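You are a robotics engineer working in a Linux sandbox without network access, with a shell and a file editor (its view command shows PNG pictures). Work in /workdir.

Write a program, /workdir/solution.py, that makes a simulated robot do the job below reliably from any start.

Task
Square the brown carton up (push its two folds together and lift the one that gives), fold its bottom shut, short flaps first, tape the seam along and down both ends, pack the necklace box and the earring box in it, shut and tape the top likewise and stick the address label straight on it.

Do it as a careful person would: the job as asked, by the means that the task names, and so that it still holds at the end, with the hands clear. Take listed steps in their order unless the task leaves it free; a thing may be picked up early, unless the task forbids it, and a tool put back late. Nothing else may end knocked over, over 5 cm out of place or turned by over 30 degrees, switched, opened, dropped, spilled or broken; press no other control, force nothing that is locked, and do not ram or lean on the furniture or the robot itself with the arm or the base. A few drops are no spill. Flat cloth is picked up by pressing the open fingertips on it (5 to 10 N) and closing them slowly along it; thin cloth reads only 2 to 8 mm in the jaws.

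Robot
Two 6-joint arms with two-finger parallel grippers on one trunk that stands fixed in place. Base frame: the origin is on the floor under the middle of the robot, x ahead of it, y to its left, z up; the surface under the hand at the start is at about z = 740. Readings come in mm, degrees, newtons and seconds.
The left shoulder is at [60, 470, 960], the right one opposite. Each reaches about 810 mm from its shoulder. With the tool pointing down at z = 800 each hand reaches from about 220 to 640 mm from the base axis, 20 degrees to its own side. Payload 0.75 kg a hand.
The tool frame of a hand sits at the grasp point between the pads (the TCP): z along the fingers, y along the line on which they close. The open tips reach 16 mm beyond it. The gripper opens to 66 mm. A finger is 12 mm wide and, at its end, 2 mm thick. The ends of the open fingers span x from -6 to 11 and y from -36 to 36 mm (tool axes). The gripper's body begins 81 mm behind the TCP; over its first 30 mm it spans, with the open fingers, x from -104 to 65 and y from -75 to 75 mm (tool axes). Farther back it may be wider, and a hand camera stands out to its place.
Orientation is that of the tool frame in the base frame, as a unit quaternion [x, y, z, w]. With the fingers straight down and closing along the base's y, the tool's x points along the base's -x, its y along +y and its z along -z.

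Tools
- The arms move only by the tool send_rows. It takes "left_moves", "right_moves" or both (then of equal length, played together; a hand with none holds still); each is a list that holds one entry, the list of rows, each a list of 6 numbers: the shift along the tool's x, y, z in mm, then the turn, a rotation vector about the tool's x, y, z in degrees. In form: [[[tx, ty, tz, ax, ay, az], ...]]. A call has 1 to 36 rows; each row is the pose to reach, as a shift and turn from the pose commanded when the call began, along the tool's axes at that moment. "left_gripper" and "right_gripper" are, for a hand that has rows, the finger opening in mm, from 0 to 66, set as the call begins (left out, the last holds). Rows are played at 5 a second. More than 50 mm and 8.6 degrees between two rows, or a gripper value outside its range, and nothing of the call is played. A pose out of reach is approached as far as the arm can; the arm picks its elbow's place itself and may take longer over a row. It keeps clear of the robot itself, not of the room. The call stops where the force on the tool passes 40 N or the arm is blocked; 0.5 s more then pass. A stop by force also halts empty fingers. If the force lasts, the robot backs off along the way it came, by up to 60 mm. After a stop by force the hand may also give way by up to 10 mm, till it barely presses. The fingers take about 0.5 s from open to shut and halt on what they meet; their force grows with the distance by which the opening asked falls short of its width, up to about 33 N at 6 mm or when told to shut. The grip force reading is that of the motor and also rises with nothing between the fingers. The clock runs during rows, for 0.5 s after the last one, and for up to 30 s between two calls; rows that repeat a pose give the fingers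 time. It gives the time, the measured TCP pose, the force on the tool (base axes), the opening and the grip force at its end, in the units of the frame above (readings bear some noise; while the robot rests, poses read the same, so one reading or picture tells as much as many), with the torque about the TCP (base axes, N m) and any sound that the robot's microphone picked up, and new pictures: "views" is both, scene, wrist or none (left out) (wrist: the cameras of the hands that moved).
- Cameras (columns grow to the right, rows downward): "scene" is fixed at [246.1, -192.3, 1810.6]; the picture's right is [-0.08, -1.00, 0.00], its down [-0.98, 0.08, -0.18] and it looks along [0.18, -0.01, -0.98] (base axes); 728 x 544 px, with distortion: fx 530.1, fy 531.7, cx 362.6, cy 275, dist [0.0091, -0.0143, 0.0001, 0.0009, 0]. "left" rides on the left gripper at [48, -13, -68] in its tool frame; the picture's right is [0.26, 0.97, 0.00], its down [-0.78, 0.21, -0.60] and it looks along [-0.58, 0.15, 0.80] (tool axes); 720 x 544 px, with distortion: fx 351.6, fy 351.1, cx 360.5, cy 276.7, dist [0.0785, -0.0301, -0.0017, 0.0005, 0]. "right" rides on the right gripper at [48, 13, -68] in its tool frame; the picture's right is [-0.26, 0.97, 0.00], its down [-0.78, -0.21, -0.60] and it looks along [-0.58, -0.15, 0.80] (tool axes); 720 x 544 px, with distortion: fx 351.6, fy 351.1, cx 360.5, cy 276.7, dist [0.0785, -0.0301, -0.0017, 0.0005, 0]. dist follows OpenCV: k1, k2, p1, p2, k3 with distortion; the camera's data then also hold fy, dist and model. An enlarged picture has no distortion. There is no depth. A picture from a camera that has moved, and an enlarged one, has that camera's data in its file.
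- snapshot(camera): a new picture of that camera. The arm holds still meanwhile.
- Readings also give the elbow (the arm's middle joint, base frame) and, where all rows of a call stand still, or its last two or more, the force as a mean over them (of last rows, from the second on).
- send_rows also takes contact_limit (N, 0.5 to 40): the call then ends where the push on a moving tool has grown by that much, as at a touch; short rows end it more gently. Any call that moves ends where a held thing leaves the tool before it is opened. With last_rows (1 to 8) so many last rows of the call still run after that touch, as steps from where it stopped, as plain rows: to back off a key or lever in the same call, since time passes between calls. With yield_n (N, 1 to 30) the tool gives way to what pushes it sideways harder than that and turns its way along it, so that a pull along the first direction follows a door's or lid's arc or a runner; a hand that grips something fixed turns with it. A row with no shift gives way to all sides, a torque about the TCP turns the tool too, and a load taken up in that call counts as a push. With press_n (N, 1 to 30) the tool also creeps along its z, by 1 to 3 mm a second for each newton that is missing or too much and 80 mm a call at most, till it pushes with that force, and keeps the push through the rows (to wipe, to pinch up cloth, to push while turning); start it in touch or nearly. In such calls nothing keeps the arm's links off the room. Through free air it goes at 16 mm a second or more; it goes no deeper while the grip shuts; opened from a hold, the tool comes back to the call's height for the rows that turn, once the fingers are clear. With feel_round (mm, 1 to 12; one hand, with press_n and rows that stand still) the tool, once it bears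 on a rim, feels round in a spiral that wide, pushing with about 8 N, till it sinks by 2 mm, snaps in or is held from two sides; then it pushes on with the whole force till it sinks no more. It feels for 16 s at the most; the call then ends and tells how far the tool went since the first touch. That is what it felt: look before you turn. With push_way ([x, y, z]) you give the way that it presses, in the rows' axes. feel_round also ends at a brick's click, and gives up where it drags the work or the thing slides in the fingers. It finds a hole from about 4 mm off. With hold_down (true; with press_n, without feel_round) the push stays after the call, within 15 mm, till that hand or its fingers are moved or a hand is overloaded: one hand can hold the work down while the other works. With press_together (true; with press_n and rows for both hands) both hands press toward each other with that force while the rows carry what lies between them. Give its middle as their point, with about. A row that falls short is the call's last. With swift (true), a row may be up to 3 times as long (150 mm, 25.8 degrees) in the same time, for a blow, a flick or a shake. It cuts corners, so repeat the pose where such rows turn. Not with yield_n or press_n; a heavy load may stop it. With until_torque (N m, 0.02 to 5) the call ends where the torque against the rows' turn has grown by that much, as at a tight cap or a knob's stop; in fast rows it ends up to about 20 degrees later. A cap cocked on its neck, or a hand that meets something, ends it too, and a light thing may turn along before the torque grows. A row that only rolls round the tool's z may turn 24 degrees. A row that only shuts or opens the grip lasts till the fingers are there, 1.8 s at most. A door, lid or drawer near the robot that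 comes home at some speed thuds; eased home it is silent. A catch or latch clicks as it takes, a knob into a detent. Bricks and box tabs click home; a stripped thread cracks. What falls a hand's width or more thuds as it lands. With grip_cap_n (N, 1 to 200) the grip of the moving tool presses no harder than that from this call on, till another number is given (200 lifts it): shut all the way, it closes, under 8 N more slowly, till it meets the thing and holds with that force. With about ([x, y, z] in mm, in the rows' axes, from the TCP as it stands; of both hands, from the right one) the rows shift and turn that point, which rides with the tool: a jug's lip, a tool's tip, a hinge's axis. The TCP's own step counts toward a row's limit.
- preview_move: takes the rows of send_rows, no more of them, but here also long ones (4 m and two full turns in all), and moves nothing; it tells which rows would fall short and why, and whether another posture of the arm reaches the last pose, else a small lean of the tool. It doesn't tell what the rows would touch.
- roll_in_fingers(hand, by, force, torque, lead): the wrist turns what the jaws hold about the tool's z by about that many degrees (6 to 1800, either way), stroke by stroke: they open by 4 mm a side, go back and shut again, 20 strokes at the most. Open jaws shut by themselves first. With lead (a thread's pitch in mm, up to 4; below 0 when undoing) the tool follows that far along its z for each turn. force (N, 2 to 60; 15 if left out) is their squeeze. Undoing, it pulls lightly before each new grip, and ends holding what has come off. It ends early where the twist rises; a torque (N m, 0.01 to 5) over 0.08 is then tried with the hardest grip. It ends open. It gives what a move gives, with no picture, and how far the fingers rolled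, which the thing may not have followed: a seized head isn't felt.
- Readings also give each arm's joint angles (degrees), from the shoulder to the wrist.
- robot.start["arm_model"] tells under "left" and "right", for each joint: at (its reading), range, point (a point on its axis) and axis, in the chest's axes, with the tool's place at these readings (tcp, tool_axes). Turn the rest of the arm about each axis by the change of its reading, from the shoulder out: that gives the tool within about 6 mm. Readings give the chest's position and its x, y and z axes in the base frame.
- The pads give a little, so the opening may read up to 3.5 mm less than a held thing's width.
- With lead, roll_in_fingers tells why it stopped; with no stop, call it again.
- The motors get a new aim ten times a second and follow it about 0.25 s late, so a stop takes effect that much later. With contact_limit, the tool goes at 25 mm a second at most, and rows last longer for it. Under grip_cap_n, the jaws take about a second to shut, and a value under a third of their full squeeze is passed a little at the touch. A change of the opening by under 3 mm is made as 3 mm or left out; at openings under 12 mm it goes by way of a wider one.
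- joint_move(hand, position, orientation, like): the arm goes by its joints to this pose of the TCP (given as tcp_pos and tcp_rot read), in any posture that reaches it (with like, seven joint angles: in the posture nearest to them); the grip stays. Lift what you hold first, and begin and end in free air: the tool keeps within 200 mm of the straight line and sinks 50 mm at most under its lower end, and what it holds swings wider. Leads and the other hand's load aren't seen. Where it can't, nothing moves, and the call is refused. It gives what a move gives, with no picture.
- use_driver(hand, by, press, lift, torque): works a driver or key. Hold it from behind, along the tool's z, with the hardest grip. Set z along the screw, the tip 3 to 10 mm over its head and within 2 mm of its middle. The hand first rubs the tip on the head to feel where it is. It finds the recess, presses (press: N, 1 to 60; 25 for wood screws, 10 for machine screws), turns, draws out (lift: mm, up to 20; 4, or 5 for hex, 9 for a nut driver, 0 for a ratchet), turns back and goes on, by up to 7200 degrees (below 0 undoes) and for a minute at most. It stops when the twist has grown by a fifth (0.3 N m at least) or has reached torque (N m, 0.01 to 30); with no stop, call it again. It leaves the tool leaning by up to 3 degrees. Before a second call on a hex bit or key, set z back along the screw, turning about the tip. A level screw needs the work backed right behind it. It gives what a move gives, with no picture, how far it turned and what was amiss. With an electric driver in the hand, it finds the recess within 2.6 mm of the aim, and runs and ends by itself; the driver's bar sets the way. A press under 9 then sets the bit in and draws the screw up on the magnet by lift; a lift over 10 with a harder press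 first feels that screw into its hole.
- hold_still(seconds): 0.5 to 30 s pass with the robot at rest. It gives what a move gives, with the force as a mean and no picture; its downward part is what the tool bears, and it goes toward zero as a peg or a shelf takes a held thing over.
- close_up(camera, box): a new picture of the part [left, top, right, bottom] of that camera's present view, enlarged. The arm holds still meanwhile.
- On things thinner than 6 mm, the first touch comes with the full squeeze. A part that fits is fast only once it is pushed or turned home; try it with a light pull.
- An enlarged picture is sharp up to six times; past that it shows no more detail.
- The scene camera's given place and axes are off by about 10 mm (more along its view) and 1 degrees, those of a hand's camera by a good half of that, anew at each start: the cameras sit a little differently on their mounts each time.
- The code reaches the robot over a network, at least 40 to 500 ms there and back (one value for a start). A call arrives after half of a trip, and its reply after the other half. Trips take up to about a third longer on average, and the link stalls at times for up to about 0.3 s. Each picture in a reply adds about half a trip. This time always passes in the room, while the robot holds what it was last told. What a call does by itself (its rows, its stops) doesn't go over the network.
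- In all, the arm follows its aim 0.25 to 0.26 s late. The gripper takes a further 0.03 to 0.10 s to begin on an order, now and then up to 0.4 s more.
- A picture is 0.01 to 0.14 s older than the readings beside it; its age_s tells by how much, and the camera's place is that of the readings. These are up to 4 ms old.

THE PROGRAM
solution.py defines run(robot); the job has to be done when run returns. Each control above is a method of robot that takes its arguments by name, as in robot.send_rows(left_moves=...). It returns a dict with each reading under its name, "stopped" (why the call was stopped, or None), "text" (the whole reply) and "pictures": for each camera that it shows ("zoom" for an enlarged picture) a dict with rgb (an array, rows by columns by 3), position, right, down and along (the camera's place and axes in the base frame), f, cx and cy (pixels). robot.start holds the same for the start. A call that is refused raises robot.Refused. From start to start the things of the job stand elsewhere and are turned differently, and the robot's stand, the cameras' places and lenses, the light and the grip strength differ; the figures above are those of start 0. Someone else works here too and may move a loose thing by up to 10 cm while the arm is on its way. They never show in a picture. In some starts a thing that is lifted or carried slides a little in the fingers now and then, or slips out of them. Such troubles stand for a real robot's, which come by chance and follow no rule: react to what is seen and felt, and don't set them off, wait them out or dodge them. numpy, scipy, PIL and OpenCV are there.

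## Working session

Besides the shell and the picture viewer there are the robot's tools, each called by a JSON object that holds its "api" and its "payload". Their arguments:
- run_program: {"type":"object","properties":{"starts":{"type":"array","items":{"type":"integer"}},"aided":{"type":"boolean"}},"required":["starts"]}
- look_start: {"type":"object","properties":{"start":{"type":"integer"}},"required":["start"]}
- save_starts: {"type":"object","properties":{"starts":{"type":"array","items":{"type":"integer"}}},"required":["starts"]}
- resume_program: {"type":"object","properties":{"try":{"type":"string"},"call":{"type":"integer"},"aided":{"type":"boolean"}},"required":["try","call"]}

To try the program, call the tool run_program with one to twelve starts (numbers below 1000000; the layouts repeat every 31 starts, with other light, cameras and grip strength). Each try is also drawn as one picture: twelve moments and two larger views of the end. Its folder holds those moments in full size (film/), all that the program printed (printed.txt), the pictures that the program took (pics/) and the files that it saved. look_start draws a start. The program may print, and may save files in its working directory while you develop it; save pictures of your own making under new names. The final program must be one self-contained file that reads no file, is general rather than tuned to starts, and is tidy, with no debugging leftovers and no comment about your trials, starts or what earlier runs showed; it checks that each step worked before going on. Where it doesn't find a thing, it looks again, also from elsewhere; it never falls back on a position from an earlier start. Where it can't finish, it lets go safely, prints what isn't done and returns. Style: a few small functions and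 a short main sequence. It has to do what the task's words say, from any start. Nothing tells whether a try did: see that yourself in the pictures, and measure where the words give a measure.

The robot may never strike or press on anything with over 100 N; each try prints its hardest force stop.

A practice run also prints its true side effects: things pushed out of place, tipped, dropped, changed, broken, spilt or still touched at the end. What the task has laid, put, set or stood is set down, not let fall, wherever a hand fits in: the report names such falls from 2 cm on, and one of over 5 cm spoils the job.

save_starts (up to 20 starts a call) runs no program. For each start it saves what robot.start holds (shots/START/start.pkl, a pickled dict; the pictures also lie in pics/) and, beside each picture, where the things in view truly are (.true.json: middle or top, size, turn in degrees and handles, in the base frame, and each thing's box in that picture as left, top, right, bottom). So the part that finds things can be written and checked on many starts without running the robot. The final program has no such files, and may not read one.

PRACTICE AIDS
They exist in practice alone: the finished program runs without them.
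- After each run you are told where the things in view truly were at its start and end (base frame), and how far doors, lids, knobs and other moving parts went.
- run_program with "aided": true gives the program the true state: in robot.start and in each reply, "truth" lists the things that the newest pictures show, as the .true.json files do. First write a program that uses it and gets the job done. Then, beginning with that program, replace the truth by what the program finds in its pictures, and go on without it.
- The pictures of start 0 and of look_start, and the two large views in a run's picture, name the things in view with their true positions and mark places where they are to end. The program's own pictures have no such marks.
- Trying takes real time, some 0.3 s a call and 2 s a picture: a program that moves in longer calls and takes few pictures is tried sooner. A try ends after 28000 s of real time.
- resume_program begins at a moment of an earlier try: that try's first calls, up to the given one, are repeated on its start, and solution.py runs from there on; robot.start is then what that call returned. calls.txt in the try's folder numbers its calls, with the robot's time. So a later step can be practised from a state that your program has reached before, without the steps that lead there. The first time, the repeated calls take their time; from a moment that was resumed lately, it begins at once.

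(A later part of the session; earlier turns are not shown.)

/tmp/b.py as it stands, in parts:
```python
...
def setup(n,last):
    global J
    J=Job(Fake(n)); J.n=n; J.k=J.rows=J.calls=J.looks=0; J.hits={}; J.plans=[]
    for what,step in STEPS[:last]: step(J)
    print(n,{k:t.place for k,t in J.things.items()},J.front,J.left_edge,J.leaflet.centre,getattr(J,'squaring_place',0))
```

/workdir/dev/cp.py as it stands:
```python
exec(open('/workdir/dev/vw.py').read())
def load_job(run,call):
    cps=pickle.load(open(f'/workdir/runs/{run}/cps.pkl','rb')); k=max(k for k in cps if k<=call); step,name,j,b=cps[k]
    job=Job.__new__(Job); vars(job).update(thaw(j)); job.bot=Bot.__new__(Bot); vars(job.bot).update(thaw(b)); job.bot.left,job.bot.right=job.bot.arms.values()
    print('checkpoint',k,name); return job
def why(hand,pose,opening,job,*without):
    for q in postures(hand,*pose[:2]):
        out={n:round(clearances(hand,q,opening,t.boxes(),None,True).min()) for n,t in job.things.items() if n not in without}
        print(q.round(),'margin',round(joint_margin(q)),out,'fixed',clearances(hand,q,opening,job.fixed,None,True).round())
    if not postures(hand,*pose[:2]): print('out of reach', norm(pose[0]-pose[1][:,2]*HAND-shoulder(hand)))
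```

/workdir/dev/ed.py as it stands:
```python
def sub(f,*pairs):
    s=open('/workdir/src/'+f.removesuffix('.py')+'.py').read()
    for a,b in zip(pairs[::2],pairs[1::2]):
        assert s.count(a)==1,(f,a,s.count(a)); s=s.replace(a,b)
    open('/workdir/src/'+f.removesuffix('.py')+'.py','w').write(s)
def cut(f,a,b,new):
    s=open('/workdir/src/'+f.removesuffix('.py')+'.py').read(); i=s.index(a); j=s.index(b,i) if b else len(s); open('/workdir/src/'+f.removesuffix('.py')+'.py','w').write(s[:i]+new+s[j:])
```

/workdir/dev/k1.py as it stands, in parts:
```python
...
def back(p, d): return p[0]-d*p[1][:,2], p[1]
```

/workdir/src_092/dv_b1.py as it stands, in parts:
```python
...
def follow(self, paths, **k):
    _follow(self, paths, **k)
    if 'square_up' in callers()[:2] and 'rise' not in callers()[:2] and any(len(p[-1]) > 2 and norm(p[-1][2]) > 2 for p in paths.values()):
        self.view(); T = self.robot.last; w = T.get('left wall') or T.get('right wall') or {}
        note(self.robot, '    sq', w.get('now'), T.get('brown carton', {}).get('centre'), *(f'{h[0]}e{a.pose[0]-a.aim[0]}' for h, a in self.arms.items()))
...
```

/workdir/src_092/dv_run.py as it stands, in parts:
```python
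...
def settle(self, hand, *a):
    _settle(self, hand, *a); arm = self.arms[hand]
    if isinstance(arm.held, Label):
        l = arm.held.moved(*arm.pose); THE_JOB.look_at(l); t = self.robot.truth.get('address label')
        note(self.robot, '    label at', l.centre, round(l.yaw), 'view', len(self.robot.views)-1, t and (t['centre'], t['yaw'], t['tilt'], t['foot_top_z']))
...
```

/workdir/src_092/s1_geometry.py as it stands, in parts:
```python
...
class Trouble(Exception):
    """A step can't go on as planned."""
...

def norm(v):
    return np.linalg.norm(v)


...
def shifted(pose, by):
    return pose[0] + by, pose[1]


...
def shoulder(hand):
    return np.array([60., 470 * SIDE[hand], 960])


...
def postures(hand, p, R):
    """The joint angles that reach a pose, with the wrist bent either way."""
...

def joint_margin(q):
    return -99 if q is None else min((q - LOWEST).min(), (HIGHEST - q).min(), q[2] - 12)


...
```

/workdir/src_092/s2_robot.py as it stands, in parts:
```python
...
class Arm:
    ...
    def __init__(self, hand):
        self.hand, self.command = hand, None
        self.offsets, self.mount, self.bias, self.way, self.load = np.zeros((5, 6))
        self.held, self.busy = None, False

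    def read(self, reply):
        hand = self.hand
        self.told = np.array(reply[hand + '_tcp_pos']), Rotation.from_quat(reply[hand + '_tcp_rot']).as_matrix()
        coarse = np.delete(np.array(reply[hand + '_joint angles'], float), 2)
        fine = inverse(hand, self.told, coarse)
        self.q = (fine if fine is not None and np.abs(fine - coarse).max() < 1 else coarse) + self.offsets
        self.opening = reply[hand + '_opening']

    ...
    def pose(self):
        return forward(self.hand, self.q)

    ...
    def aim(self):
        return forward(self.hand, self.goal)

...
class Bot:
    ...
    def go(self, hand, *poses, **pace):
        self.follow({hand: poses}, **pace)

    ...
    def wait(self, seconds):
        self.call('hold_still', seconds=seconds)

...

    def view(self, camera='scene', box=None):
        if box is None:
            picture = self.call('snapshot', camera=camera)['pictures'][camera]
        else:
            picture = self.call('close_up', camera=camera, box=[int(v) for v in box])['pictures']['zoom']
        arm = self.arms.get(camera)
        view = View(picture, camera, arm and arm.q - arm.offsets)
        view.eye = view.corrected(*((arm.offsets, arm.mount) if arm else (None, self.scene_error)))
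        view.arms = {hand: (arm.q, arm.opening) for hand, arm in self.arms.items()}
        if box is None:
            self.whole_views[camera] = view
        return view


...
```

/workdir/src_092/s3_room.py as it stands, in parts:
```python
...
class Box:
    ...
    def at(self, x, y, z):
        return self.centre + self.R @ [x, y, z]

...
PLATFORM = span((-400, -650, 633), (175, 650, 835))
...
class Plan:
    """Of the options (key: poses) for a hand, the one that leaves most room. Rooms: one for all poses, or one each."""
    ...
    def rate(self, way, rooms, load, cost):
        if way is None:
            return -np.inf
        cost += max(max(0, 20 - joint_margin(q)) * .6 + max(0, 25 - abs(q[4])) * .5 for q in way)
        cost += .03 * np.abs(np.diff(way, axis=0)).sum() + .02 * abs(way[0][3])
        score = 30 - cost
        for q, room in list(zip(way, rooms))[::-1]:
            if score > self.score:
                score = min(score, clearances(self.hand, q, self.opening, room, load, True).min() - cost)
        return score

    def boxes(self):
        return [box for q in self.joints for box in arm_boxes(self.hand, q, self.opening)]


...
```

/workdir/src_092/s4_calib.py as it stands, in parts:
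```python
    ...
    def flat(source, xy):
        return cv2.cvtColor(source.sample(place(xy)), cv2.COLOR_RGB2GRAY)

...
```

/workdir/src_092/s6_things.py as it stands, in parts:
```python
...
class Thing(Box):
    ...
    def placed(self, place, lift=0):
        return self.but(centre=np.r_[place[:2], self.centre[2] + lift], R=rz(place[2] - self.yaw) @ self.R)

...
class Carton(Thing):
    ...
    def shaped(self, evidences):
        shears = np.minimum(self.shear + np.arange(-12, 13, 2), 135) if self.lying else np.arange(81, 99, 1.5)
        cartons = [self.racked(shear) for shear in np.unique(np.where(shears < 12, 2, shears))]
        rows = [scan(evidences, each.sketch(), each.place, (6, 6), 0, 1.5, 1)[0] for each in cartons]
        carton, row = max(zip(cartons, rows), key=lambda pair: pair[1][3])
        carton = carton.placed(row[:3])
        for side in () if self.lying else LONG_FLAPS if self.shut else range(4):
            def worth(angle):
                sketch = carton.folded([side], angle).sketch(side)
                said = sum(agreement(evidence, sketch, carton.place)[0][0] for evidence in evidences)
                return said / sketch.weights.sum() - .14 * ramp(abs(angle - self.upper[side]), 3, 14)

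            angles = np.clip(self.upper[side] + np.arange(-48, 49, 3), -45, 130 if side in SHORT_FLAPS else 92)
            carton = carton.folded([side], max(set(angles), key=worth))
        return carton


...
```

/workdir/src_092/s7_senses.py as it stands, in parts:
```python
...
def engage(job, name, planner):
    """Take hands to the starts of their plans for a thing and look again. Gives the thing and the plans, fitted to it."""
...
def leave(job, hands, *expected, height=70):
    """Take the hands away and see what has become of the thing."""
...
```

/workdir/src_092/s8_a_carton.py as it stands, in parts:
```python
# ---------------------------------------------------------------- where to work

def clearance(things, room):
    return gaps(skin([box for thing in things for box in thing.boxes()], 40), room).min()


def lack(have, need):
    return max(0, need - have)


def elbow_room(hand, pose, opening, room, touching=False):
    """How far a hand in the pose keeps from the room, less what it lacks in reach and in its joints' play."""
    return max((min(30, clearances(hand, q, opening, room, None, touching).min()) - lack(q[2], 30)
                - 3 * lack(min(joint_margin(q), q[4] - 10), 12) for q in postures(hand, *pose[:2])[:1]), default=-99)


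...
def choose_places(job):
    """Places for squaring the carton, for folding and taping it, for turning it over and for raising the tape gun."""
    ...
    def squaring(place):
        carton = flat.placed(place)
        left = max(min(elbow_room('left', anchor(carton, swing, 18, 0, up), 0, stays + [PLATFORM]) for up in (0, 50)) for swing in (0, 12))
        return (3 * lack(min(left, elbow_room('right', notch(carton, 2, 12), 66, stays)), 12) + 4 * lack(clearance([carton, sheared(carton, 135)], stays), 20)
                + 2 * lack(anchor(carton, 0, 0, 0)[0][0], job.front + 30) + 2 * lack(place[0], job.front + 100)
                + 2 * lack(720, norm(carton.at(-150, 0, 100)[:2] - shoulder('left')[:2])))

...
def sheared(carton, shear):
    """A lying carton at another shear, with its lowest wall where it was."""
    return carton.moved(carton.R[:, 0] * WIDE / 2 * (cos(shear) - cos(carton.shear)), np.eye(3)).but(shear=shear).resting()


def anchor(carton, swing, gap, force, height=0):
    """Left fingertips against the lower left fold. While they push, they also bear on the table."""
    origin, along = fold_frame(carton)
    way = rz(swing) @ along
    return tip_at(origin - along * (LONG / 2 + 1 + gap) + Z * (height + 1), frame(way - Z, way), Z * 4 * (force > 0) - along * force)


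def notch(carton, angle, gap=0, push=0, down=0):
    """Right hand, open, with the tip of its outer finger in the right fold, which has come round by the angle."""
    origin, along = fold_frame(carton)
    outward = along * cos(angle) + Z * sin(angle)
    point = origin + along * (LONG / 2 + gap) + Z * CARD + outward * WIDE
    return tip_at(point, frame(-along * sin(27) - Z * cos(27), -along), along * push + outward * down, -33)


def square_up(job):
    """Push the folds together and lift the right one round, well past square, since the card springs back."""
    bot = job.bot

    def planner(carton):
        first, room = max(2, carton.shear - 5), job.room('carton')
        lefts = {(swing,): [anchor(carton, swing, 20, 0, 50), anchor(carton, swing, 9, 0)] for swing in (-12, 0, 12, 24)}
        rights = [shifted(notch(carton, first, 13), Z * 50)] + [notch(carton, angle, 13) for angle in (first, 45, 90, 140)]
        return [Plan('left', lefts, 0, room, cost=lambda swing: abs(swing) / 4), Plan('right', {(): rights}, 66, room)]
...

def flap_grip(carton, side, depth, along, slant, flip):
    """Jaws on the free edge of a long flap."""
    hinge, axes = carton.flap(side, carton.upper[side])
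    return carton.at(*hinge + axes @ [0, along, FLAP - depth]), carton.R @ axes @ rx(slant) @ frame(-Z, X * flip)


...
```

```bash
cd /workdir && for s in 12 21 3 7 8 22 27 30 4 9 11 15; do echo == $s; grep -n "sq" runs/092_start$s/log.txt | head -12 | cut -c1-200; done; ls runs/092_start12
```

```text
== 12
20:97 219s == 2 square the carton up
27:112 254s     plan square_up l 7 (0,)
28:112 254s     plan square_up r 20 ()
29:118 271s   F17 engage<square_up carton [ 463. -270.  -91.] q0.39 s2.0 rls err [-0.8 -1.  -0.1] yaw 0.3 tilt 0 shear 2/2.0 flaps [0, 0, 0, 0]/[0, 0, 0, 0]
30:120 278s     sq 2.0 [465.0, -194.0, 742.0] le[-5.5  2.3 -5.2] re[-0.3 -0.5  0.2]
31:122 279s     sq 2.0 [465.0, -193.0, 742.0] le[-6.5  0.  -3.9] re[-1.4  0.5 -0.1]
32:124 284s     sq 2.0 [468.0, -193.0, 751.0] le[-3.  -0.1 -3.5] re[-3.6 -1.7 -1.7]
33:126 286s     sq 2.0 [468.0, -197.0, 742.0] le[-8.7 -5.4 -1.9] re[-1.8  6.9 -2.1]
34:128 290s     sq 2.0 [468.0, -197.0, 742.0] le[-8.9 -4.8 -3. ] re[-0.9  2.1 -0.9]
35:130 292s     sq 2.0 [468.0, -197.0, 742.0] le[-8.9 -4.7 -3.2] re[ 0.3 -0.3 -4.3]
36:133 300s     sq 2.0 [468.0, -197.0, 742.0] le[-1.7  1.6 -2.6] re[-4.2 -8.6 -8.4]
37:136 308s     sq 2.0 [468.0, -197.0, 742.0] le[-1.8  2.3 -0.7] re[-0.1 -1.1 -5.7]
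== 21
20:103 296s == 2 square the carton up
27:117 337s     plan square_up l -3 (24,)
28:117 337s     plan square_up r 20 ()
29:122 351s   F17 engage<square_up carton [ 412. -361.  -92.] q0.46 s2.2 rls err [ 3.5 -1.7 -0.1] yaw 0.1 tilt 0 shear 2/2.0 flaps [0, 0, 0, 0]/[0, 0, 0, 0]
30:124 360s     sq 2.0 [411.0, -285.0, 742.0] le[-1.2  3.1 -1.7] re[-0.6  0.2 -0.8]
31:129 367s     sq 2.0 [411.0, -286.0, 742.0] le[-1.1  1.6 -1. ] re[ 0.6 -1.  -0.6]
32:132 373s TROUBLE Trouble('stopped in row 9 (left hand): the force on the tool passed its limit at 40 N (the readings are from after the stop)') ['square_carton:2203', 'square_up:1609', 'follow:2493
42:152 396s     plan square_up l -3 (24,)
43:152 396s     plan square_up r 20 ()
44:157 430s   F22 engage<square_up carton [ 414. -363.  -92.] q0.47 s2.2 rls err [ 3.8 -1.5 -0.1] yaw 0.5 tilt 0 shear 2/2.0 flaps [0, 0, 0, 0]/[0, 0, 0, 0]
45:159 440s     sq 2.0 [413.0, -287.0, 742.0] le[-0.7  1.5 -1.5] re[ 0.7 -0.4  0.7]
46:164 446s     sq 2.0 [414.0, -289.0, 742.0] le[-0.1  1.5 -1. ] re[-0.9 -1.6 -1.9]
== 3
43:190 418s == 2 square the carton up
50:205 457s     plan square_up l 7 (0,)
51:205 457s     plan square_up r 20 ()
52:211 474s   F27 engage<square_up carton [ 465. -281.  -90.] q0.42 s1.9 rls err [-2.2 -3.6 12.8] yaw 0.0 tilt 0 shear 12/2.0 flaps [0, 0, 0, 0]/[0, 0, 0, 0]
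53:213 481s     sq 2.0 [467.0, -202.0, 742.0] le[-0.6  1.   2.1] re[ 0.8 -0.8  1.3]
54:218 486s     sq 2.0 [466.0, -204.0, 742.0] le[1.4 1.6 2.4] re[1.3 2.1 1. ]
55:220 488s     sq 2.0 [462.0, -213.0, 742.0] le[-8.  -9.8  4.3] re[-3.2 13.1  0.5]
56:222 491s     sq 2.0 [462.0, -214.0, 742.0] le[-5.9 -6.5  2.2] re[-4.   6.6 -1. ]
57:224 494s     sq 2.0 [462.0, -214.0, 742.0] le[-5.8 -6.5  2.2] re[-1.1  2.7 -2.1]
58:226 496s     sq 2.0 [462.0, -214.0, 742.0] le[-5.8 -6.5  2.2] re[-0.7  0.9 -3.8]
59:229 504s     sq 2.0 [462.0, -214.0, 742.0] le[ 2.4  1.9 -0.8] re[-5.7 -6.3 -7.8]
60:232 513s     sq 2.0 [462.0, -214.0, 742.0] le[2.  2.4 0.8] re[-0.4 -0.4 -4.4]
== 7
20:101 244s == 2 square the carton up
27:116 281s     plan square_up l 13 (0,)
28:116 281s     plan square_up r 19 ()
29:121 298s   F17 engage<square_up carton [ 462. -179.  -90.] q0.51 s1.9 rls err [-5.7 -2.1 -0.1] yaw -0.7 tilt 0 shear 2/2.0 flaps [0, 0, 0, 0]/[0, 0, 0, 0]
30:123 305s     sq 2.0 [467.0, -102.0, 742.0] le[-3.6  0.5 -1.6] re[-2.5 -1.1 -2.7]
31:127 309s     sq 2.0 [467.0, -102.0, 742.0] le[-3.   0.4 -1.2] re[ 1.1 -1.1  1.2]
32:129 314s     sq 2.0 [470.0, -102.0, 752.0] le[ 1.7 -0.1 -1.1] re[ 2.7 -3.6  1.7]
33:131 317s     sq 2.0 [474.0, -97.0, 769.0] le[ 4.5  1.9 -1.5] re[  8.8 -18.8   3.4]
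34:133 322s     sq 2.6 [463.0, -108.0, 742.0] le[-3.8 -5.1 -1.2] re[0.6 2.9 1.5]
35:135 324s     sq 2.6 [463.0, -108.0, 742.0] le[-4.1 -5.2 -1.4] re[ 0.1  1.5 -3.3]
36:138 332s     sq 2.4 [462.0, -103.0, 742.0] le[-0.5  0.4  2.4] re[-1.5 -6.8 -6.8]
37:141 342s     sq 2.4 [462.0, -103.0, 742.0] le[-0.7  1.   3.5] re[ 0.7  0.3 -2.9]
== 8
40:158 384s == 2 square the carton up
47:173 421s     plan square_up l 6 (0,)
48:173 421s     plan square_up r 20 ()
49:178 436s   F26 engage<square_up carton [ 465. -289.  -90.] q0.57 s2.1 rls err [-3.   1.4 -0.1] yaw 0.7 tilt 0 shear 2/2.0 flaps [0, 0, 0, 0]/[0, 0, 0, 0]
50:180 445s     sq 2.0 [469.0, -215.0, 742.0] le[-0.4  0.8  1. ] re[ 0.6 -0.1  0.4]
51:185 451s     sq 2.0 [469.0, -214.0, 742.0] le[0.7 0.7 1. ] re[-0.7  0.6  0.6]
52:187 456s     sq 13.7 [469.0, -215.0, 743.0] le[2.5 0.6 0.9] re[-3.2  0.3  0.5]
53:189 459s     sq 40.3 [470.0, -215.0, 742.0] le[ 2.6 -0.2  0.8] re[-0.5  0.4  1.3]
54:191 463s     sq 91.4 [470.0, -217.0, 743.0] le[ 2.5 -0.4  0.7] re[0.3 0.4 1.6]
55:193 466s     sq 91.2 [471.0, -216.0, 743.0] le[ 2.6 -0.5  0.7] re[0.8 0.1 1.1]
56:196 475s     sq 135.0 [474.0, -215.0, 742.0] le[ 0.9  0.9 -0.5] re[ 3.8 -8.9 12.1]
57:199 485s     sq 113.0 [469.0, -224.0, 742.0] le[0.5 1.  1.8] re[-0.6 -0.8 -0.5]
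== 22
20:98 244s == 2 square the carton up
27:113 281s     plan square_up l 14 (0,)
28:113 281s     plan square_up r 18 ()
29:118 297s   F17 engage<square_up carton [ 457. -178.  -89.] q0.46 s2.0 rls err [-3.   0.8 -0.1] yaw 0.3 tilt 0 shear 2/2.0 flaps [0, 0, 0, 0]/[0, 0, 0, 0]
30:120 305s     sq 2.0 [459.0, -104.0, 742.0] le[-3.8  0.3  1.1] re[-2.7  0.  -0.7]
31:125 310s     sq 2.0 [459.0, -104.0, 742.0] le[-2.2 -0.1  0.8] re[-1.1 -0.3 -1. ]
32:127 315s     sq 2.0 [460.0, -104.0, 753.0] le[-0.8 -2.2  0.9] re[ 4.7 -3.6  3.8]
33:129 318s     sq 2.0 [465.0, -97.0, 770.0] le[3.6 0.8 0.8] re[  9.5 -17.1   4.5]
34:131 322s     sq 2.5 [460.0, -81.0, 810.0] le[-1.5 -3.6  0.9] re[ 16.  -16.6  14.6]
35:133 324s     sq 2.5 [460.0, -82.0, 809.0] le[-1.5 -3.5  0.9] re[ 15.9 -18.5  12.8]
36:136 333s     sq 2.0 [462.0, 104.0, 780.0] le[-3.  -0.2 -3.2] re[ 0.3 -8.9 -7.5]
37:139 342s     sq 2.0 [462.0, 104.0, 742.0] le[-3.   0.1 -1.3] re[ 1.2  0.1 -1.1]
== 27
20:104 242s == 2 square the carton up
22:104 242s     plan square_up l 14 (0,)
23:104 242s     plan square_up r 19 ()
24:110 258s   F15 engage<square_up carton [ 428. -143.  -83.] q0.58 s2.0 rls err [ 1.8 -1.4 -0.1] yaw -0.0 tilt 0 shear 2/2.0 flaps [0, 0, 0, 0]/[0, 0, 0, 0]
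25:112 265s     sq 2.0 [416.0, -67.0, 742.0] le[-0.1  1.1 -1.1] re[-1.3 -0.5 -1.3]
26:117 269s     sq 2.0 [416.0, -67.0, 742.0] le[-1.7 -0.3 -0.3] re[-0.2 -0.8  0.1]
27:119 274s     sq 15.8 [417.0, -70.0, 742.0] le[ 2.1 -2.9 -0.5] re[ 2.6 -2.4  2.1]
28:121 277s     sq 41.5 [417.0, -70.0, 742.0] le[ 2.7 -3.4  0.1] re[ 3.  -1.2  2.8]
29:123 281s     sq 91.7 [418.0, -71.0, 743.0] le[ 0.5 -3.  -1.2] re[3.  0.6 2.6]
30:125 283s     sq 92.0 [418.0, -71.0, 743.0] le[ 0.5 -3.1 -1.2] re[2.3 0.1 0.3]
31:128 291s     sq 135.0 [422.0, -65.0, 742.0] le[-0.   0.6 -0. ] re[ 4.4 -7.3 10.3]
32:131 300s     sq 111.9 [420.0, -72.0, 742.0] le[-0.2  1.   1.1] re[ 1.4 -0.8 -1.3]
== 30
20:104 232s == 2 square the carton up
27:119 267s     plan square_up l 14 (0,)
28:119 267s     plan square_up r 19 ()
29:124 283s   F17 engage<square_up carton [ 447. -193.  -88.] q0.46 s1.9 rls err [-2.9  0.1 -0.1] yaw -0.1 tilt 0 shear 2/2.0 flaps [0, 0, 0, 0]/[0, 0, 0, 0]
30:126 290s     sq 2.0 [447.0, -118.0, 742.0] le[-3.3  2.1 -1.4] re[-1.  -0.6 -1.6]
31:131 295s     sq 2.0 [447.0, -119.0, 742.0] le[-2.6  0.5  0.1] re[ 1.  -0.6  1.7]
32:133 299s     sq 2.0 [445.0, -122.0, 742.0] le[ -5.6 -12.1   7.5] re[-3.  11.6  2.2]
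33:135 302s     sq 2.0 [445.0, -122.0, 742.0] le[-3.4 -8.9  5.8] re[-1.2  4.9  1.1]
34:137 306s     sq 2.0 [445.0, -122.0, 742.0] le[-3.6 -8.2  4.3] re[-0.3  2.5  0.5]
35:139 308s     sq 2.0 [445.0, -122.0, 742.0] le[-3.5 -8.   3.7] re[ 0.9  1.3 -2.9]
36:142 316s     sq 2.0 [445.0, -121.0, 742.0] le[-1.7  0.5  0. ] re[-1.9 -8.8 -7.8]
37:145 325s     sq 2.0 [445.0, -121.0, 742.0] le[-2.1  1.2  1.2] re[ 1.1 -0.5 -3.8]
== 4
20:102 272s == 2 square the carton up
27:117 312s     plan square_up l 14 (0,)
28:117 312s     plan square_up r 19 ()
29:122 330s   F17 engage<square_up carton [ 461. -180.  -90.] q0.48 s2.0 rls err [-0.2  4.9 -0.1] yaw 0.3 tilt 0 shear 2/2.0 flaps [0, 0, 0, 0]/[0, 0, 0, 0]
30:124 338s     sq 2.0 [462.0, -110.0, 742.0] le[-2.8  0.2  1.4] re[-1.8 -0.8 -0.8]
31:129 345s     sq 2.0 [462.0, -110.0, 742.0] le[-2.4  0.4  1.4] re[1.5 0.8 1.7]
32:131 350s     sq 15.4 [463.0, -110.0, 742.0] le[ 2.2 -0.6  1.3] re[2.4 0.5 2.8]
33:133 354s     sq 40.7 [463.0, -111.0, 742.0] le[ 2.4 -1.1  1.3] re[2.4 0.2 2.8]
34:135 358s     sq 91.9 [462.0, -113.0, 743.0] le[ 1.3 -1.9  1.3] re[1.2 1.2 2.9]
35:137 361s     sq 91.8 [463.0, -113.0, 743.0] le[ 1.4 -1.9  1.3] re[2.3 1.2 1.6]
36:140 370s     sq 135.0 [465.0, -110.0, 742.0] le[-0.9  1.1  0.4] re[ 4.4 -7.8 12.2]
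37:143 380s     sq 112.2 [463.0, -116.0, 742.0] le[-1.4  1.5  1.9] re[2.2 0.5 0.4]
== 9
20:104 263s == 2 square the carton up
33:134 345s     plan square_up l 6 (0,)
34:134 345s     plan square_up r 20 ()
35:140 363s   F19 engage<square_up carton [ 465. -277.  -90.] q0.55 s2.0 rls err [ 1.2  2.  -0.1] yaw 0.8 tilt 0 shear 2/2.0 flaps [0, 0, 0, 0]/[0, 0, 0, 0]
36:142 371s     sq 2.0 [465.0, -204.0, 742.0] le[-1.7  0.8 -0.2] re[ 0.  -0.4  1.3]
37:145 375s     sq 2.0 [464.0, -205.0, 742.0] le[-2.7  0.1 -0.6] re[ 0.5 -0.4 -0.2]
38:147 380s     sq 14.3 [466.0, -205.0, 742.0] le[ 1.3  0.7 -0.5] re[-3.4 -0.2 -0.6]
39:149 383s     sq 39.7 [467.0, -205.0, 742.0] le[ 2.1 -0.1 -0.7] re[ 0.4 -1.1 -0.1]
40:151 388s     sq 91.0 [467.0, -206.0, 743.0] le[ 1.9  0.  -0.6] re[ 0.5 -0.7  1.8]
41:153 390s     sq 90.7 [467.0, -206.0, 743.0] le[ 1.9 -0.1 -0.6] re[ 0.6 -1.1  1.1]
42:156 399s     sq 135.0 [471.0, -204.0, 742.0] le[-0.4  1.9 -0.4] re[ 4.5 -8.8 12.3]
43:159 409s     sq 113.8 [466.0, -214.0, 742.0] le[-0.5  2.5  1.8] re[ 1.1 -0.5 -1.7]
== 11
20:103 232s == 2 square the carton up
22:103 232s     plan square_up l 14 (0,)
23:103 232s     plan square_up r 19 ()
24:108 244s   F15 engage<square_up carton [ 471. -128.  -85.] q0.49 s1.9 rls err [-9.4  0.  -0.1] yaw 0.5 tilt 0 shear 2/2.0 flaps [0, 0, 0, 0]/[0, 0, 0, 0]
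25:110 252s     sq 2.0 [473.0, -54.0, 742.0] le[-3.   2.  -1.3] re[-2.4 -1.5 -1.9]
26:115 256s     sq 2.0 [473.0, -54.0, 742.0] le[-2.7  0.6 -2.6] re[1.  0.5 0.4]
27:117 261s     sq 14.7 [473.0, -55.0, 742.0] le[ 0.5 -1.  -0.9] re[ 1.5 -0.9 -0.4]
28:119 263s     sq 40.4 [474.0, -56.0, 742.0] le[ 0.8 -0.9 -1.2] re[ 2.  -0.8  1. ]
29:121 267s     sq 92.8 [472.0, -59.0, 743.0] le[-1.  -2.3 -1.9] re[0.8 2.6 1.5]
30:123 269s     sq 92.5 [472.0, -59.0, 742.0] le[-1.9 -2.9 -2.1] re[-0.2  0.8 -1. ]
31:126 277s     sq 135.0 [476.0, -53.0, 742.0] le[-0.4  0.8 -0.9] re[ 4.2 -7.4  9.8]
32:129 286s     sq 114.2 [474.0, -62.0, 742.0] le[-0.8  1.3  0.3] re[ 0.1  2.4 -3.8]
== 15
20:99 253s == 2 square the carton up
27:114 291s     plan square_up l 14 (0,)
28:114 291s     plan square_up r 19 ()
29:119 308s   F17 engage<square_up carton [ 448. -191.  -90.] q0.48 s1.8 rls err [-4.6 -2.9 -0.1] yaw -0.5 tilt 0 shear 2/2.0 flaps [0, 0, 0, 0]/[0, 0, 0, 0]
30:121 317s     sq 2.0 [453.0, -113.0, 742.0] le[-1.2  0.  -2. ] re[-1.8 -0.9 -1.9]
31:126 323s     sq 2.0 [452.0, -115.0, 742.0] le[-0.6 -1.6 -0.9] re[ 1.2 -0.5  0.8]
32:128 328s     sq 2.0 [455.0, -114.0, 751.0] le[ 2.1 -1.5 -1.1] re[ 1.6 -2.2  0.9]
33:130 331s     sq 38.9 [455.0, -114.0, 743.0] le[ 3.4 -0.5 -1.9] re[ 1.3 -0.2  0.8]
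34:132 335s     sq 90.6 [452.0, -118.0, 744.0] le[ 0.6 -2.8 -2.3] re[ 2.2 -1.   1.8]
35:134 338s     sq 91.3 [453.0, -118.0, 743.0] le[ 0.4 -3.1 -2.4] re[ 1.6 -0.7 -1. ]
36:137 347s     sq 135.0 [456.0, -112.0, 742.0] le[ 2.  -1.3  0.3] re[ 4.1 -6.2  9.1]
37:140 356s     sq 112.3 [452.0, -120.0, 742.0] le[ 1.6 -0.7  1.8] re[ 0.8  0.5 -2.8]
calls.txt
cps.pkl
film
film.png
fits.pkl
log.txt
pics
printed.txt
solution.py
views.pkl
```

```bash
cd /workdir && cat dev/ed.py && cat > /tmp/e1.py <<'EOF'
exec(open('dev/ed.py').read())
sub('s1_geometry', "    return pose[0] + by, pose[1]\n", "    return pose[0] + by, *pose[1:]\n")
sub('s6_things', "np.where(shears < 12, 2, shears)", "np.where(shears < 20, 2, shears)")
sub('s2_robot', "self.held, self.busy = None, False", "self.held, self.busy, self.felt = None, False, 0")
sub('s2_robot', '''    def view(self, camera='scene', box=None):''', '''    def feel_table(self, hand, pose):
        """Lower a hand onto the table, which it ought to touch in the pose, and note by how much that is off."""
        arm, last = self.arms[hand], np.inf
        for height in range(8, -17, -4):
            self.go(hand, shifted(pose, Z * height), speed=4)
            arm.felt = arm.pose[0][2] - pose[0][2]
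            if last - arm.felt < 1.5:
                return self.go(hand, shifted(pose, Z * (arm.felt + 8)), speed=6)
            last = arm.felt
        raise Trouble('the table is not felt')

    def view(self, camera='scene', box=None):''')
cut('s8_a_carton', 'def square_up(job):', 'def flap_grip(', '''def lift_fold(bot, left, right, angles, speed, most=16):
    pushes = np.interp(angles, (15, 40, 90), (most, 7, 3))
    bot.follow({'left': [left(0, max(push, 7)) for push in pushes],
                'right': [right(angle, 0, push) for angle, push in zip(angles, pushes)]}, speed=speed)


def opens(bot, left, right, first, push):
    """Push the folds together and lift the right one a little. If they don't come nearer as they should, go back."""
    bot.follow({'left': [left(14, 0, 8), left(9, .1)], 'right': [right(first, gap) for gap in (18, 6)]}, speed=6)
    bot.settle('right', .7)
    bot.follow({'left': [left(0, 4)], 'right': [right(first, 0, 1)]}, speed=3)
    if first > 2:
        return True
    lift_fold(bot, left, right, (2, 5, 10, 15), 4, push)
    lift_fold(bot, left, right, (22, 31), 8, push)
    if abs(norm(bot.left.pose[0] - bot.right.pose[0]) - norm(bot.left.aim[0] - bot.right.aim[0])) < 7:
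        return True
    lift_fold(bot, left, right, (22, 15, 7), 8, push)
    bot.follow({'left': [left(20, 0, 8)], 'right': [right(7, 22)]}, speed=6)
    return False


def square_up(job):
    """Push the folds together and lift the right one round, well past square, since the card springs back."""
    bot = job.bot

    def planner(carton):
        first, room = max(2, carton.shear - 5), job.room('carton')
        lefts = {(swing,): [anchor(carton, swing, 20, 0, 50), anchor(carton, swing, 9, 0)] for swing in SWINGS}
        rights = [shifted(notch(carton, first, 15), Z * 50)] + [notch(carton, angle, 15) for angle in (first, 45, 90, 140)]
        return [Plan('left', lefts, 0, room, cost=lambda swing: abs(swing) / 4), Plan('right', {(): rights}, 66, room)]

    def left(*how):
        return shifted(anchor(carton, *plan.key, *how), Z * bot.left.felt)

    def right(*how, height=0):
        return shifted(notch(carton, *how), Z * (bot.right.felt + height))

    carton, plan, _ = engage(job, 'carton', planner)
    first = max(2, carton.shear - 5)
    if first == 2:
        bot.feel_table('left', anchor(carton, *plan.key, 14, 0))
        bot.feel_table('right', shifted(notch(carton, 2, 15), Z * -7.8))
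    if not any(opens(bot, left, partial(right, height=height), first, push) for height, push in ((0, 16), (-1.5, 18), (1.5, 20), (-3, 20))):
        raise Trouble('the carton does not open')
    lift_fold(bot, left, right, [angle for angle in range(40, 90, 10) if angle > first] + [90], 10)
    bot.go('right', right(90, 0, 0, 8))
    bot.go('left', left(15, 0, 10), left(25, 0, 60), left(80, 0, 130))
    bot.go('right', *(right(angle, 0, 0, 8) for angle in range(100, 141, 10)), speed=8)
    bot.wait(5)
    bot.go('right', *(right(angle, 0, 0, (angle - 90) / 10) for angle in (130, 120, 110)), speed=8)
    bot.go('right', right(110, height=30), speed=8)
    leave(job, ['right'], *(sheared(carton, shear) for shear in (92, 66, 40, 2)), height=40)


''')
sub('s8_a_carton', "# ---------------------------------------------------------------- where to work\n", "# ---------------------------------------------------------------- where to work\n\nSWINGS = (-12, 0, 12, 24)\n\n")
EOF
python3 /tmp/e1.py; grep -n "shifted(" src/s*.py | grep -v "^src/s8_a_carton.py:2[0-9][0-9]" | cut -c1-190; cat /tmp/b.py
```

```text
def sub(f,*pairs):
    s=open('/workdir/src/'+f.removesuffix('.py')+'.py').read()
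    for a,b in zip(pairs[::2],pairs[1::2]):
        assert s.count(a)==1,(f,a,s.count(a)); s=s.replace(a,b)
    open('/workdir/src/'+f.removesuffix('.py')+'.py','w').write(s)
def cut(f,a,b,new):
    s=open('/workdir/src/'+f.removesuffix('.py')+'.py').read(); i=s.index(a); j=s.index(b,i) if b else len(s); open('/workdir/src/'+f.removesuffix('.py')+'.py','w').write(s[:i]+new+s[j:])
src/s1_geometry.py:99:def shifted(pose, by):
src/s2_robot.py:151:            self.go(hand, shifted(pose, Z * height), speed=4)
src/s2_robot.py:154:                return self.go(hand, shifted(pose, Z * (arm.felt + 8)), speed=6)
src/s3_room.py:138:        up = inverse(hand, shifted(forward(hand, q), by * Z), q)
src/s3_room.py:200:        poses = [shifted(arm.aim, Z * height + home * back) for back in range(0, 96, 12)]
src/s8_a_carton.py:301:        return shifted(notch(carton, *how), Z * (bot.right.felt + height))
src/s8_a_carton.py:307:        bot.feel_table('right', shifted(notch(carton, 2, 15), Z * -7.8))
src/s8_a_carton.py:483:    job.bot.follow({plan.hand: [shifted(plan.poses[-1], Z * 50 - carton.R[:, 1] * SIDE[plan.hand] * 12)] for plan in plans}, speed=10)
src/s8_b_tape.py:225:    bot.go('left', plan.poses[0], shifted(plan.poses[0], carton.R @ [-30, 110, 40]), speed=12)
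src/s8_b_tape.py:326:    bot.go('left', shifted(plan.poses[-1], back * 25), speed=4)
src/s8_b_tape.py:327:    bot.go('left', shifted(plan.poses[-1], back * 70 + Z * 40), speed=8)
src/s9_main.py:113:                bot.go(hand, shifted(arm.aim, -25 * arm.aim[1][:, 2] * (not arm.held)), speed=8)
import sys; sys.argv=['x']
__name__='x'
exec(open('/workdir/dev/dry.py').read())
s=open('/workdir/dev/cp.py').read(); exec(s[s.index('def why'):])
def setup(n,last):
    global J
    J=Job(Fake(n)); J.n=n; J.k=J.rows=J.calls=J.looks=0; J.hits={}; J.plans=[]
    for what,step in STEPS[:last]: step(J)
    print(n,{k:t.place for k,t in J.things.items()},J.front,J.left_edge,J.leaflet.centre,getattr(J,'squaring_place',0))
```

```bash
cd /workdir && cat > /tmp/e2.py <<'EOF'
exec(open('dev/ed.py').read())
sub('s8_a_carton', "for gap in (18, 6)]", "for gap in (22, 6)]", "[right(7, 22)]", "[right(7, 25)]")
EOF
python3 /tmp/e2.py; cat > /tmp/t1.py <<'EOF'
exec(open('/tmp/b.py').read())
for n in (21,12,3,9,13,20,7):
    setup(n,1)
    job=J; flat=job.carton; gun=job.things['tape gun']
    job.gun_rest = gun.placed((job.front + 250, job.left_edge - 925, 0))
    stays = job.things['label feeder'].boxes() + job.gun_rest.boxes() + [job.leaflet]
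    rows=[]
    for x in range(405,501,15):
      for y in range(-360,-60,10):
        for yaw in range(-100,-49,10):
            carton=flat.placed((x,y,yaw))
            c=clearance([carton, sheared(carton, 135)], stays)
            if c<12: continue
            for swing in SWINGS:
                q=postures('left',*anchor(carton,swing,0,0)[:2])
                if not q: continue
                left=min(elbow_room('left', anchor(carton, swing, 18, 0, up), 0, stays) for up in (0,50))
                lp=min(elbow_room('left', anchor(carton, swing, 18, 0, up), 0, [PLATFORM]) for up in (0,50))
                if left>5: rows.append((round(q[0][2]),x,y,yaw,swing,round(c),round(left),round(lp),round(elbow_room('right', notch(carton, 2, 12), 66, stays)),round(anchor(carton,0,0,0)[0][0]-job.front),round(norm(carton.at(-150, 0, 100)[:2] - shoulder('left')[:2]))))
    rows.sort(reverse=True)
    print(' all',rows[:6]); print(' plat>5',[r for r in rows if r[7]>5][:8])
EOF
OMP_NUM_THREADS=1 python3 /tmp/t1.py
```

```text
21 {'label feeder': array([522., -11., -13.]), 'tape gun': array([ 546., -567.,    4.]), 'necklace box': array([397., -26., 163.]), 'earring box': array([ 521.,  131., -104.]), 'carton': array([ 454., -325.,  -85.])} 295 200 [ 823. -229.  873.] 0
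 all [(103, 405, -180, -60, 12, 13, 18, -35, 30, -16, 599), (101, 405, -190, -60, 12, 12, 18, -37, 30, -16, 608), (100, 405, -180, -50, 0, 14, 20, -36, 30, -40, 624), (98, 405, -180, -60, 24, 13, 30, -30, 30, -16, 599), (98, 405, -200, -60, 12, 14, 18, -38, 30, -16, 618), (97, 405, -190, -50, 0, 19, 21, -37, 30, -40, 633)]
 plat>5 [(61, 435, -320, -70, -12, 12, 18, 7, 30, 42, 721), (57, 435, -330, -70, -12, 18, 21, 9, 30, 42, 730), (53, 435, -340, -70, -12, 23, 21, 10, 30, 42, 740), (52, 405, -350, -90, 12, 16, 19, 19, 30, 76, 713), (51, 420, -350, -90, 24, 12, 8, 8, 30, 91, 719), (49, 450, -340, -70, -12, 13, 16, 16, 30, 57, 745), (49, 405, -340, -100, 24, 20, 10, 14, 30, 110, 700), (49, 405, -360, -90, 24, 25, 8, 8, 30, 76, 723)]
12 {'label feeder': array([605.,  92.,  -5.]), 'tape gun': array([ 623., -498.,   -6.]), 'necklace box': array([ 397.,  148., -146.]), 'earring box': array([541., 213.,  -2.]), 'carton': array([ 468., -198., -117.])} 295 300 [ 845. -127.  873.] 0
 all [(128, 405, -70, -60, 12, 77, 30, -30, 30, -16, 495), (128, 405, -70, -60, -12, 77, 30, -27, 30, -16, 495), (128, 405, -70, -70, 24, 73, 30, -20, 30, 12, 477), (128, 405, -70, -70, 0, 73, 30, -20, 30, 12, 477), (128, 405, -70, -80, 24, 60, 8, -27, 30, 43, 465), (127, 420, -70, -70, 24, 59, 26, -17, 30, 27, 484)]
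 plat>5 [(124, 420, -70, -80, 12, 48, 30, 14, 30, 58, 472), (123, 435, -70, -80, 24, 34, 19, 17, 30, 73, 480), (123, 405, -70, -80, 0, 60, 30, 17, 30, 43, 465), (123, 405, -70, -90, 24, 44, 30, 30, 30, 76, 461), (122, 435, -70, -80, 12, 34, 30, 28, 30, 73, 480), (122, 435, -80, -80, 24, 38, 16, 14, 30, 73, 489), (122, 420, -80, -80, 12, 50, 30, 14, 30, 58, 481), (122, 405, -80, -90, 24, 44, 29, 29, 30, 76, 469)]
3 {'label feeder': array([602.,  91.,  10.]), 'tape gun': array([ 470., -500.,   10.]), 'necklace box': array([415.,  78., -24.]), 'earring box': array([337., 200., -60.]), 'carton': array([ 490., -189.,  -68.])} 245 250 [ 799. -184.  873.] 0
 all [(128, 405, -70, -60, 12, 78, 30, -30, 30, 34, 495), (128, 405, -70, -60, -12, 78, 30, -27, 30, 34, 495), (128, 405, -70, -70, 24, 70, 30, -20, 30, 62, 477), (128, 405, -70, -70, 0, 70, 30, -20, 30, 62, 477), (128, 405, -70, -80, 24, 62, 8, -27, 30, 93, 465), (127, 420, -70, -70, 24, 58, 26, -17, 30, 77, 484)]
 plat>5 [(124, 420, -70, -80, 12, 50, 30, 14, 30, 108, 472), (123, 435, -70, -80, 24, 41, 19, 17, 30, 123, 480), (123, 405, -70, -80, 0, 62, 30, 17, 30, 93, 465), (123, 405, -70, -90, 24, 41, 30, 30, 30, 126, 461), (122, 435, -70, -80, 12, 41, 30, 28, 30, 123, 480), (122, 435, -80, -80, 24, 42, 16, 14, 30, 123, 489), (122, 420, -80, -80, 12, 52, 30, 14, 30, 108, 481), (122, 405, -80, -90, 24, 42, 29, 29, 30, 126, 469)]
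9 {'label feeder': array([602.,  90.,  -7.]), 'tape gun': array([ 530., -520.,    5.]), 'necklace box': array([ 382.,  223., -137.]), 'earring box': array([421.,  62.,  15.]), 'carton': array([ 509., -227., -143.])} 295 250 [ 823. -158.  873.] 0
 all [(128, 405, -70, -60, 12, 72, 30, -30, 30, -16, 495), (128, 405, -70, -60, -12, 72, 30, -27, 30, -16, 495), (128, 405, -70, -70, 24, 68, 30, -20, 30, 12, 477), (128, 405, -70, -70, 0, 68, 30, -20, 30, 12, 477), (128, 405, -70, -80, 24, 57, 8, -27, 30, 43, 465), (127, 420, -70, -70, 24, 54, 26, -17, 30, 27, 484)]
 plat>5 [(124, 420, -70, -80, 12, 44, 30, 14, 30, 58, 472), (123, 435, -70, -80, 24, 29, 19, 17, 30, 73, 480), (123, 405, -70, -80, 0, 57, 30, 17, 30, 43, 465), (123, 405, -70, -90, 24, 42, 30, 30, 30, 76, 461), (122, 435, -70, -80, 12, 29, 30, 28, 30, 73, 480), (122, 435, -80, -80, 24, 33, 16, 14, 30, 73, 489), (122, 420, -80, -80, 12, 47, 30, 14, 30, 58, 481), (122, 405, -80, -90, 24, 42, 29, 29, 30, 76, 469)]
13 {'label feeder': array([573., 146.,   2.]), 'tape gun': array([ 553., -541.,   -7.]), 'necklace box': array([ 468.,   36., -128.]), 'earring box': array([361., 168., 145.]), 'carton': array([ 431., -233.,  -87.])} 295 250 [ 859. -108.  873.] 0
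 all [(128, 405, -70, -60, 12, 83, 30, -30, 30, -16, 495), (128, 405, -70, -60, -12, 83, 30, -27, 30, -16, 495), (128, 405, -70, -70, 24, 66, 30, -20, 30, 12, 477), (128, 405, -70, -70, 0, 66, 30, -20, 30, 12, 477), (128, 405, -70, -80, 24, 45, 8, -27, 30, 43, 465), (127, 420, -70, -70, 24, 54, 26, -17, 30, 27, 484)]
 plat>5 [(124, 420, -70, -80, 12, 32, 30, 14, 30, 58, 472), (123, 435, -70, -80, 24, 20, 19, 17, 30, 73, 480), (123, 405, -70, -80, 0, 45, 30, 17, 30, 43, 465), (123, 405, -70, -90, 24, 14, 30, 30, 30, 76, 461), (122, 435, -70, -80, 12, 20, 30, 28, 30, 73, 480), (122, 435, -80, -80, 24, 19, 16, 14, 30, 73, 489), (122, 420, -80, -80, 12, 31, 30, 14, 30, 58, 481), (121, 465, -70, -70, 12, 13, 17, 16, 30, 72, 505)]
20 {'label feeder': array([612., 126.,  13.]), 'tape gun': array([ 544., -563.,    9.]), 'necklace box': array([476.,  27., 115.]), 'earring box': array([358., 181., -11.]), 'carton': array([ 484., -266., -113.])} 295 250 [ 838. -263.  873.] 0
 all [(128, 405, -70, -60, 12, 104, 30, -30, 30, -16, 495), (128, 405, -70, -60, -12, 104, 30, -27, 30, -16, 495), (128, 405, -70, -70, 24, 95, 30, -20, 30, 12, 477), (128, 405, -70, -70, 0, 95, 30, -20, 30, 12, 477), (128, 405, -70, -80, 24, 74, 8, -27, 30, 43, 465), (127, 420, -70, -70, 24, 83, 26, -17, 30, 27, 484)]
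 plat>5 [(124, 420, -70, -80, 12, 62, 30, 14, 30, 58, 472), (123, 435, -70, -80, 24, 50, 19, 17, 30, 73, 480), (123, 405, -70, -80, 0, 74, 30, 17, 30, 43, 465), (123, 405, -70, -90, 24, 41, 30, 30, 30, 76, 461), (122, 435, -70, -80, 12, 50, 30, 28, 30, 73, 480), (122, 435, -80, -80, 24, 52, 16, 14, 30, 73, 489), (122, 420, -80, -80, 12, 64, 30, 14, 30, 58, 481), (122, 405, -80, -90, 24, 38, 29, 29, 30, 76, 469)]
7 {'label feeder': array([501., 226., -32.]), 'tape gun': array([ 424., -465.,   16.]), 'necklace box': array([366., 119., -30.]), 'earring box': array([341., 282.,  21.]), 'carton': array([ 416., -135.,  -89.])} 195 350 [ 738. -106.  873.] 0
 all [(128, 405, -70, -60, 12, 47, 30, -30, 30, 84, 495), (128, 405, -70, -60, -12, 47, 30, -27, 30, 84, 495), (128, 405, -70, -70, 24, 12, 30, -20, 30, 112, 477), (128, 405, -70, -70, 0, 12, 30, -20, 30, 112, 477), (126, 420, -70, -60, 12, 33, 28, -25, 30, 99, 501), (126, 420, -70, -60, -12, 33, 30, -20, 30, 99, 501)]
 plat>5 [(113, 405, -130, -80, 0, 18, 30, 17, 30, 143, 519), (112, 435, -120, -70, -12, 12, 30, 19, 30, 142, 535), (112, 420, -140, -80, 12, 18, 12, 10, 30, 158, 534), (111, 450, -130, -70, 0, 13, 14, 12, 30, 157, 551), (111, 405, -140, -80, 0, 26, 30, 17, 30, 143, 528), (111, 405, -140, -90, 24, 16, 11, 11, 30, 176, 521), (110, 435, -130, -70, -12, 21, 30, 19, 30, 142, 544), (110, 420, -150, -80, 12, 27, 9, 7, 30, 158, 543)]
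```

```bash
cd /workdir && cat > /tmp/e3.py <<'EOF'
exec(open('dev/ed.py').read())
sub('s1_geometry', '''def joint_margin(q):''', '''def overstretch(hand, pose, need):
    """How much the elbow's bend lacks of the need. Near a straight elbow, forces read far too high."""
    return lack(min((q[2] for q in postures(hand, *pose[:2])), default=0), need)


def joint_margin(q):''', '''def norm(v):''', '''def lack(have, need):
    return max(0, need - have)


def norm(v):''')
sub('s8_a_carton', '''def lack(have, need):
    return max(0, need - have)


''', '')
sub('s8_a_carton', '''        left = max(min(elbow_room('left', anchor(carton, swing, 18, 0, up), 0, stays + [PLATFORM]) for up in (0, 50)) for swing in (0, 12))
        return (3 * lack(min(left, elbow_room('right', notch(carton, 2, 12), 66, stays)), 12) + 4 * lack(clearance([carton, sheared(carton, 135)], stays), 20)
''', '''        left = min(3 * lack(min(elbow_room('left', anchor(carton, swing, 18, 0, up), 0, stays + [PLATFORM]) for up in (0, 50)), 12)
                   + 4 * overstretch('left', anchor(carton, swing, 0, 0), 56) for swing in SWINGS[:3])
        return (left + 3 * lack(elbow_room('right', notch(carton, 2, 12), 66, stays), 12) + 4 * lack(clearance([carton, sheared(carton, 135)], stays), 20)
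''')
sub('s8_a_carton', '''        return [Plan('left', lefts, 0, room, cost=lambda swing: abs(swing) / 4), Plan('right', {(): rights}, 66, room)]
''', '''        return [Plan('left', lefts, 0, room, cost=lambda swing: abs(swing) / 4 + overstretch('left', anchor(carton, swing, 0, 0), 56)),
                Plan('right', {(): rights}, 66, room)]
''')
sub('s3_room', "cost += max(max(0, 20 - joint_margin(q)) * .6 + max(0, 25 - abs(q[4])) * .5 for q in way)", "cost += max(lack(joint_margin(q), 20) * .6 + lack(abs(q[4]), 25) * .5 + lack(q[2], 40) * .5 for q in way)")
EOF
python3 /tmp/e3.py; cat > /tmp/t1.py <<'EOF'
exec(open('/tmp/b.py').read())
import multiprocessing as mp, io, contextlib
def one(n):
    with contextlib.redirect_stdout(io.StringIO()): setup(n,1)
    choose_places(J); c=J.carton.placed(J.squaring_place)
    return n,J.carton.place,J.squaring_place,[round(56-overstretch('left',anchor(c,s,0,0),56)) for s in SWINGS], round(clearance([c,sheared(c,135)],J.things['label feeder'].boxes()))
for n in range(31): print(*one(n))
EOF
time OMP_NUM_THREADS=1 python3 /tmp/t1.py
```

```text
0 [ 386. -230.  -81.] [ 465. -280.  -90.] [41, 55, 56, 56] 31
1 [ 505. -148.  -79.] [ 465. -280.  -90.] [41, 55, 56, 56] 69
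2 [ 450. -171.  -68.] [ 465. -190.  -90.] [56, 56, 56, 56] 29
3 [ 490. -189.  -68.] [ 465. -280.  -90.] [41, 55, 56, 56] 37
4 [ 407. -188.  -64.] [ 465. -180.  -90.] [56, 56, 56, 56] 24
5 [ 473. -186.   -6.] [ 465. -280.  -90.] [41, 55, 56, 56] 58
6 [ 388. -125.  -96.] [ 465. -190.  -90.] [56, 56, 56, 56] 25
7 [ 416. -135.  -89.] [ 465. -170.  -90.] [56, 56, 56, 56] 31
8 [ 425. -210.  -93.] [ 465. -290.  -90.] [36, 51, 56, 56] 43
9 [ 509. -227. -143.] [ 465. -280.  -90.] [41, 55, 56, 56] 39
10 [439. -87. -81.] [439. -87. -81.] [56, 56, 56, 56] 49
11 [ 480. -129.  -85.] [ 480. -129.  -85.] [56, 56, 56, 56] 25
12 [ 468. -198. -117.] [ 465. -190.  -80.] [56, 56, 56, 56] 20
13 [ 431. -233.  -87.] [ 450. -200.  -90.] [56, 56, 56, 56] 25
14 [ 420. -103. -120.] [ 465. -190.  -90.] [56, 56, 56, 56] 34
15 [ 392. -141.  -97.] [ 465. -190.  -90.] [56, 56, 56, 56] 83
16 [ 435. -148.  -67.] [ 465. -200.  -80.] [56, 56, 56, 56] 28
17 [ 403. -190.  -78.] [ 465. -180.  -90.] [56, 56, 56, 56] 33
18 [ 445. -186.  -77.] [ 465. -280.  -90.] [41, 55, 56, 56] 54
19 [ 430. -177.  -84.] [ 430. -177.  -84.] [56, 56, 56, 56] 27
20 [ 484. -266. -113.] [ 450. -200.  -90.] [56, 56, 56, 56] 26
21 [ 454. -325.  -85.] [ 405. -350.  -90.] [26, 44, 52, 54] 16
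22 [ 404. -158. -120.] [ 465. -190.  -90.] [56, 56, 56, 56] 119
23 [ 536. -256.  -67.] [ 465. -280.  -90.] [41, 55, 56, 56] 22
24 [434. -80. -68.] [ 450. -200.  -90.] [56, 56, 56, 56] 80
25 [ 395. -138.  -68.] [ 465. -200.  -70.] [56, 56, 56, 56] 22
26 [ 448. -164.  -71.] [ 465. -280.  -90.] [41, 55, 56, 56] 63
27 [ 425. -141.  -83.] [ 425. -141.  -83.] [56, 56, 56, 56] 38
28 [ 417. -152.  -81.] [ 450. -200.  -90.] [56, 56, 56, 56] 29
29 [ 459. -138.  -99.] [ 465. -190.  -90.] [56, 56, 56, 56] 30
30 [ 436. -195.  -80.] [ 436. -195.  -80.] [56, 56, 56, 56] 18
real	0m43.372s
user	0m42.948s
sys	0m0.203s
```

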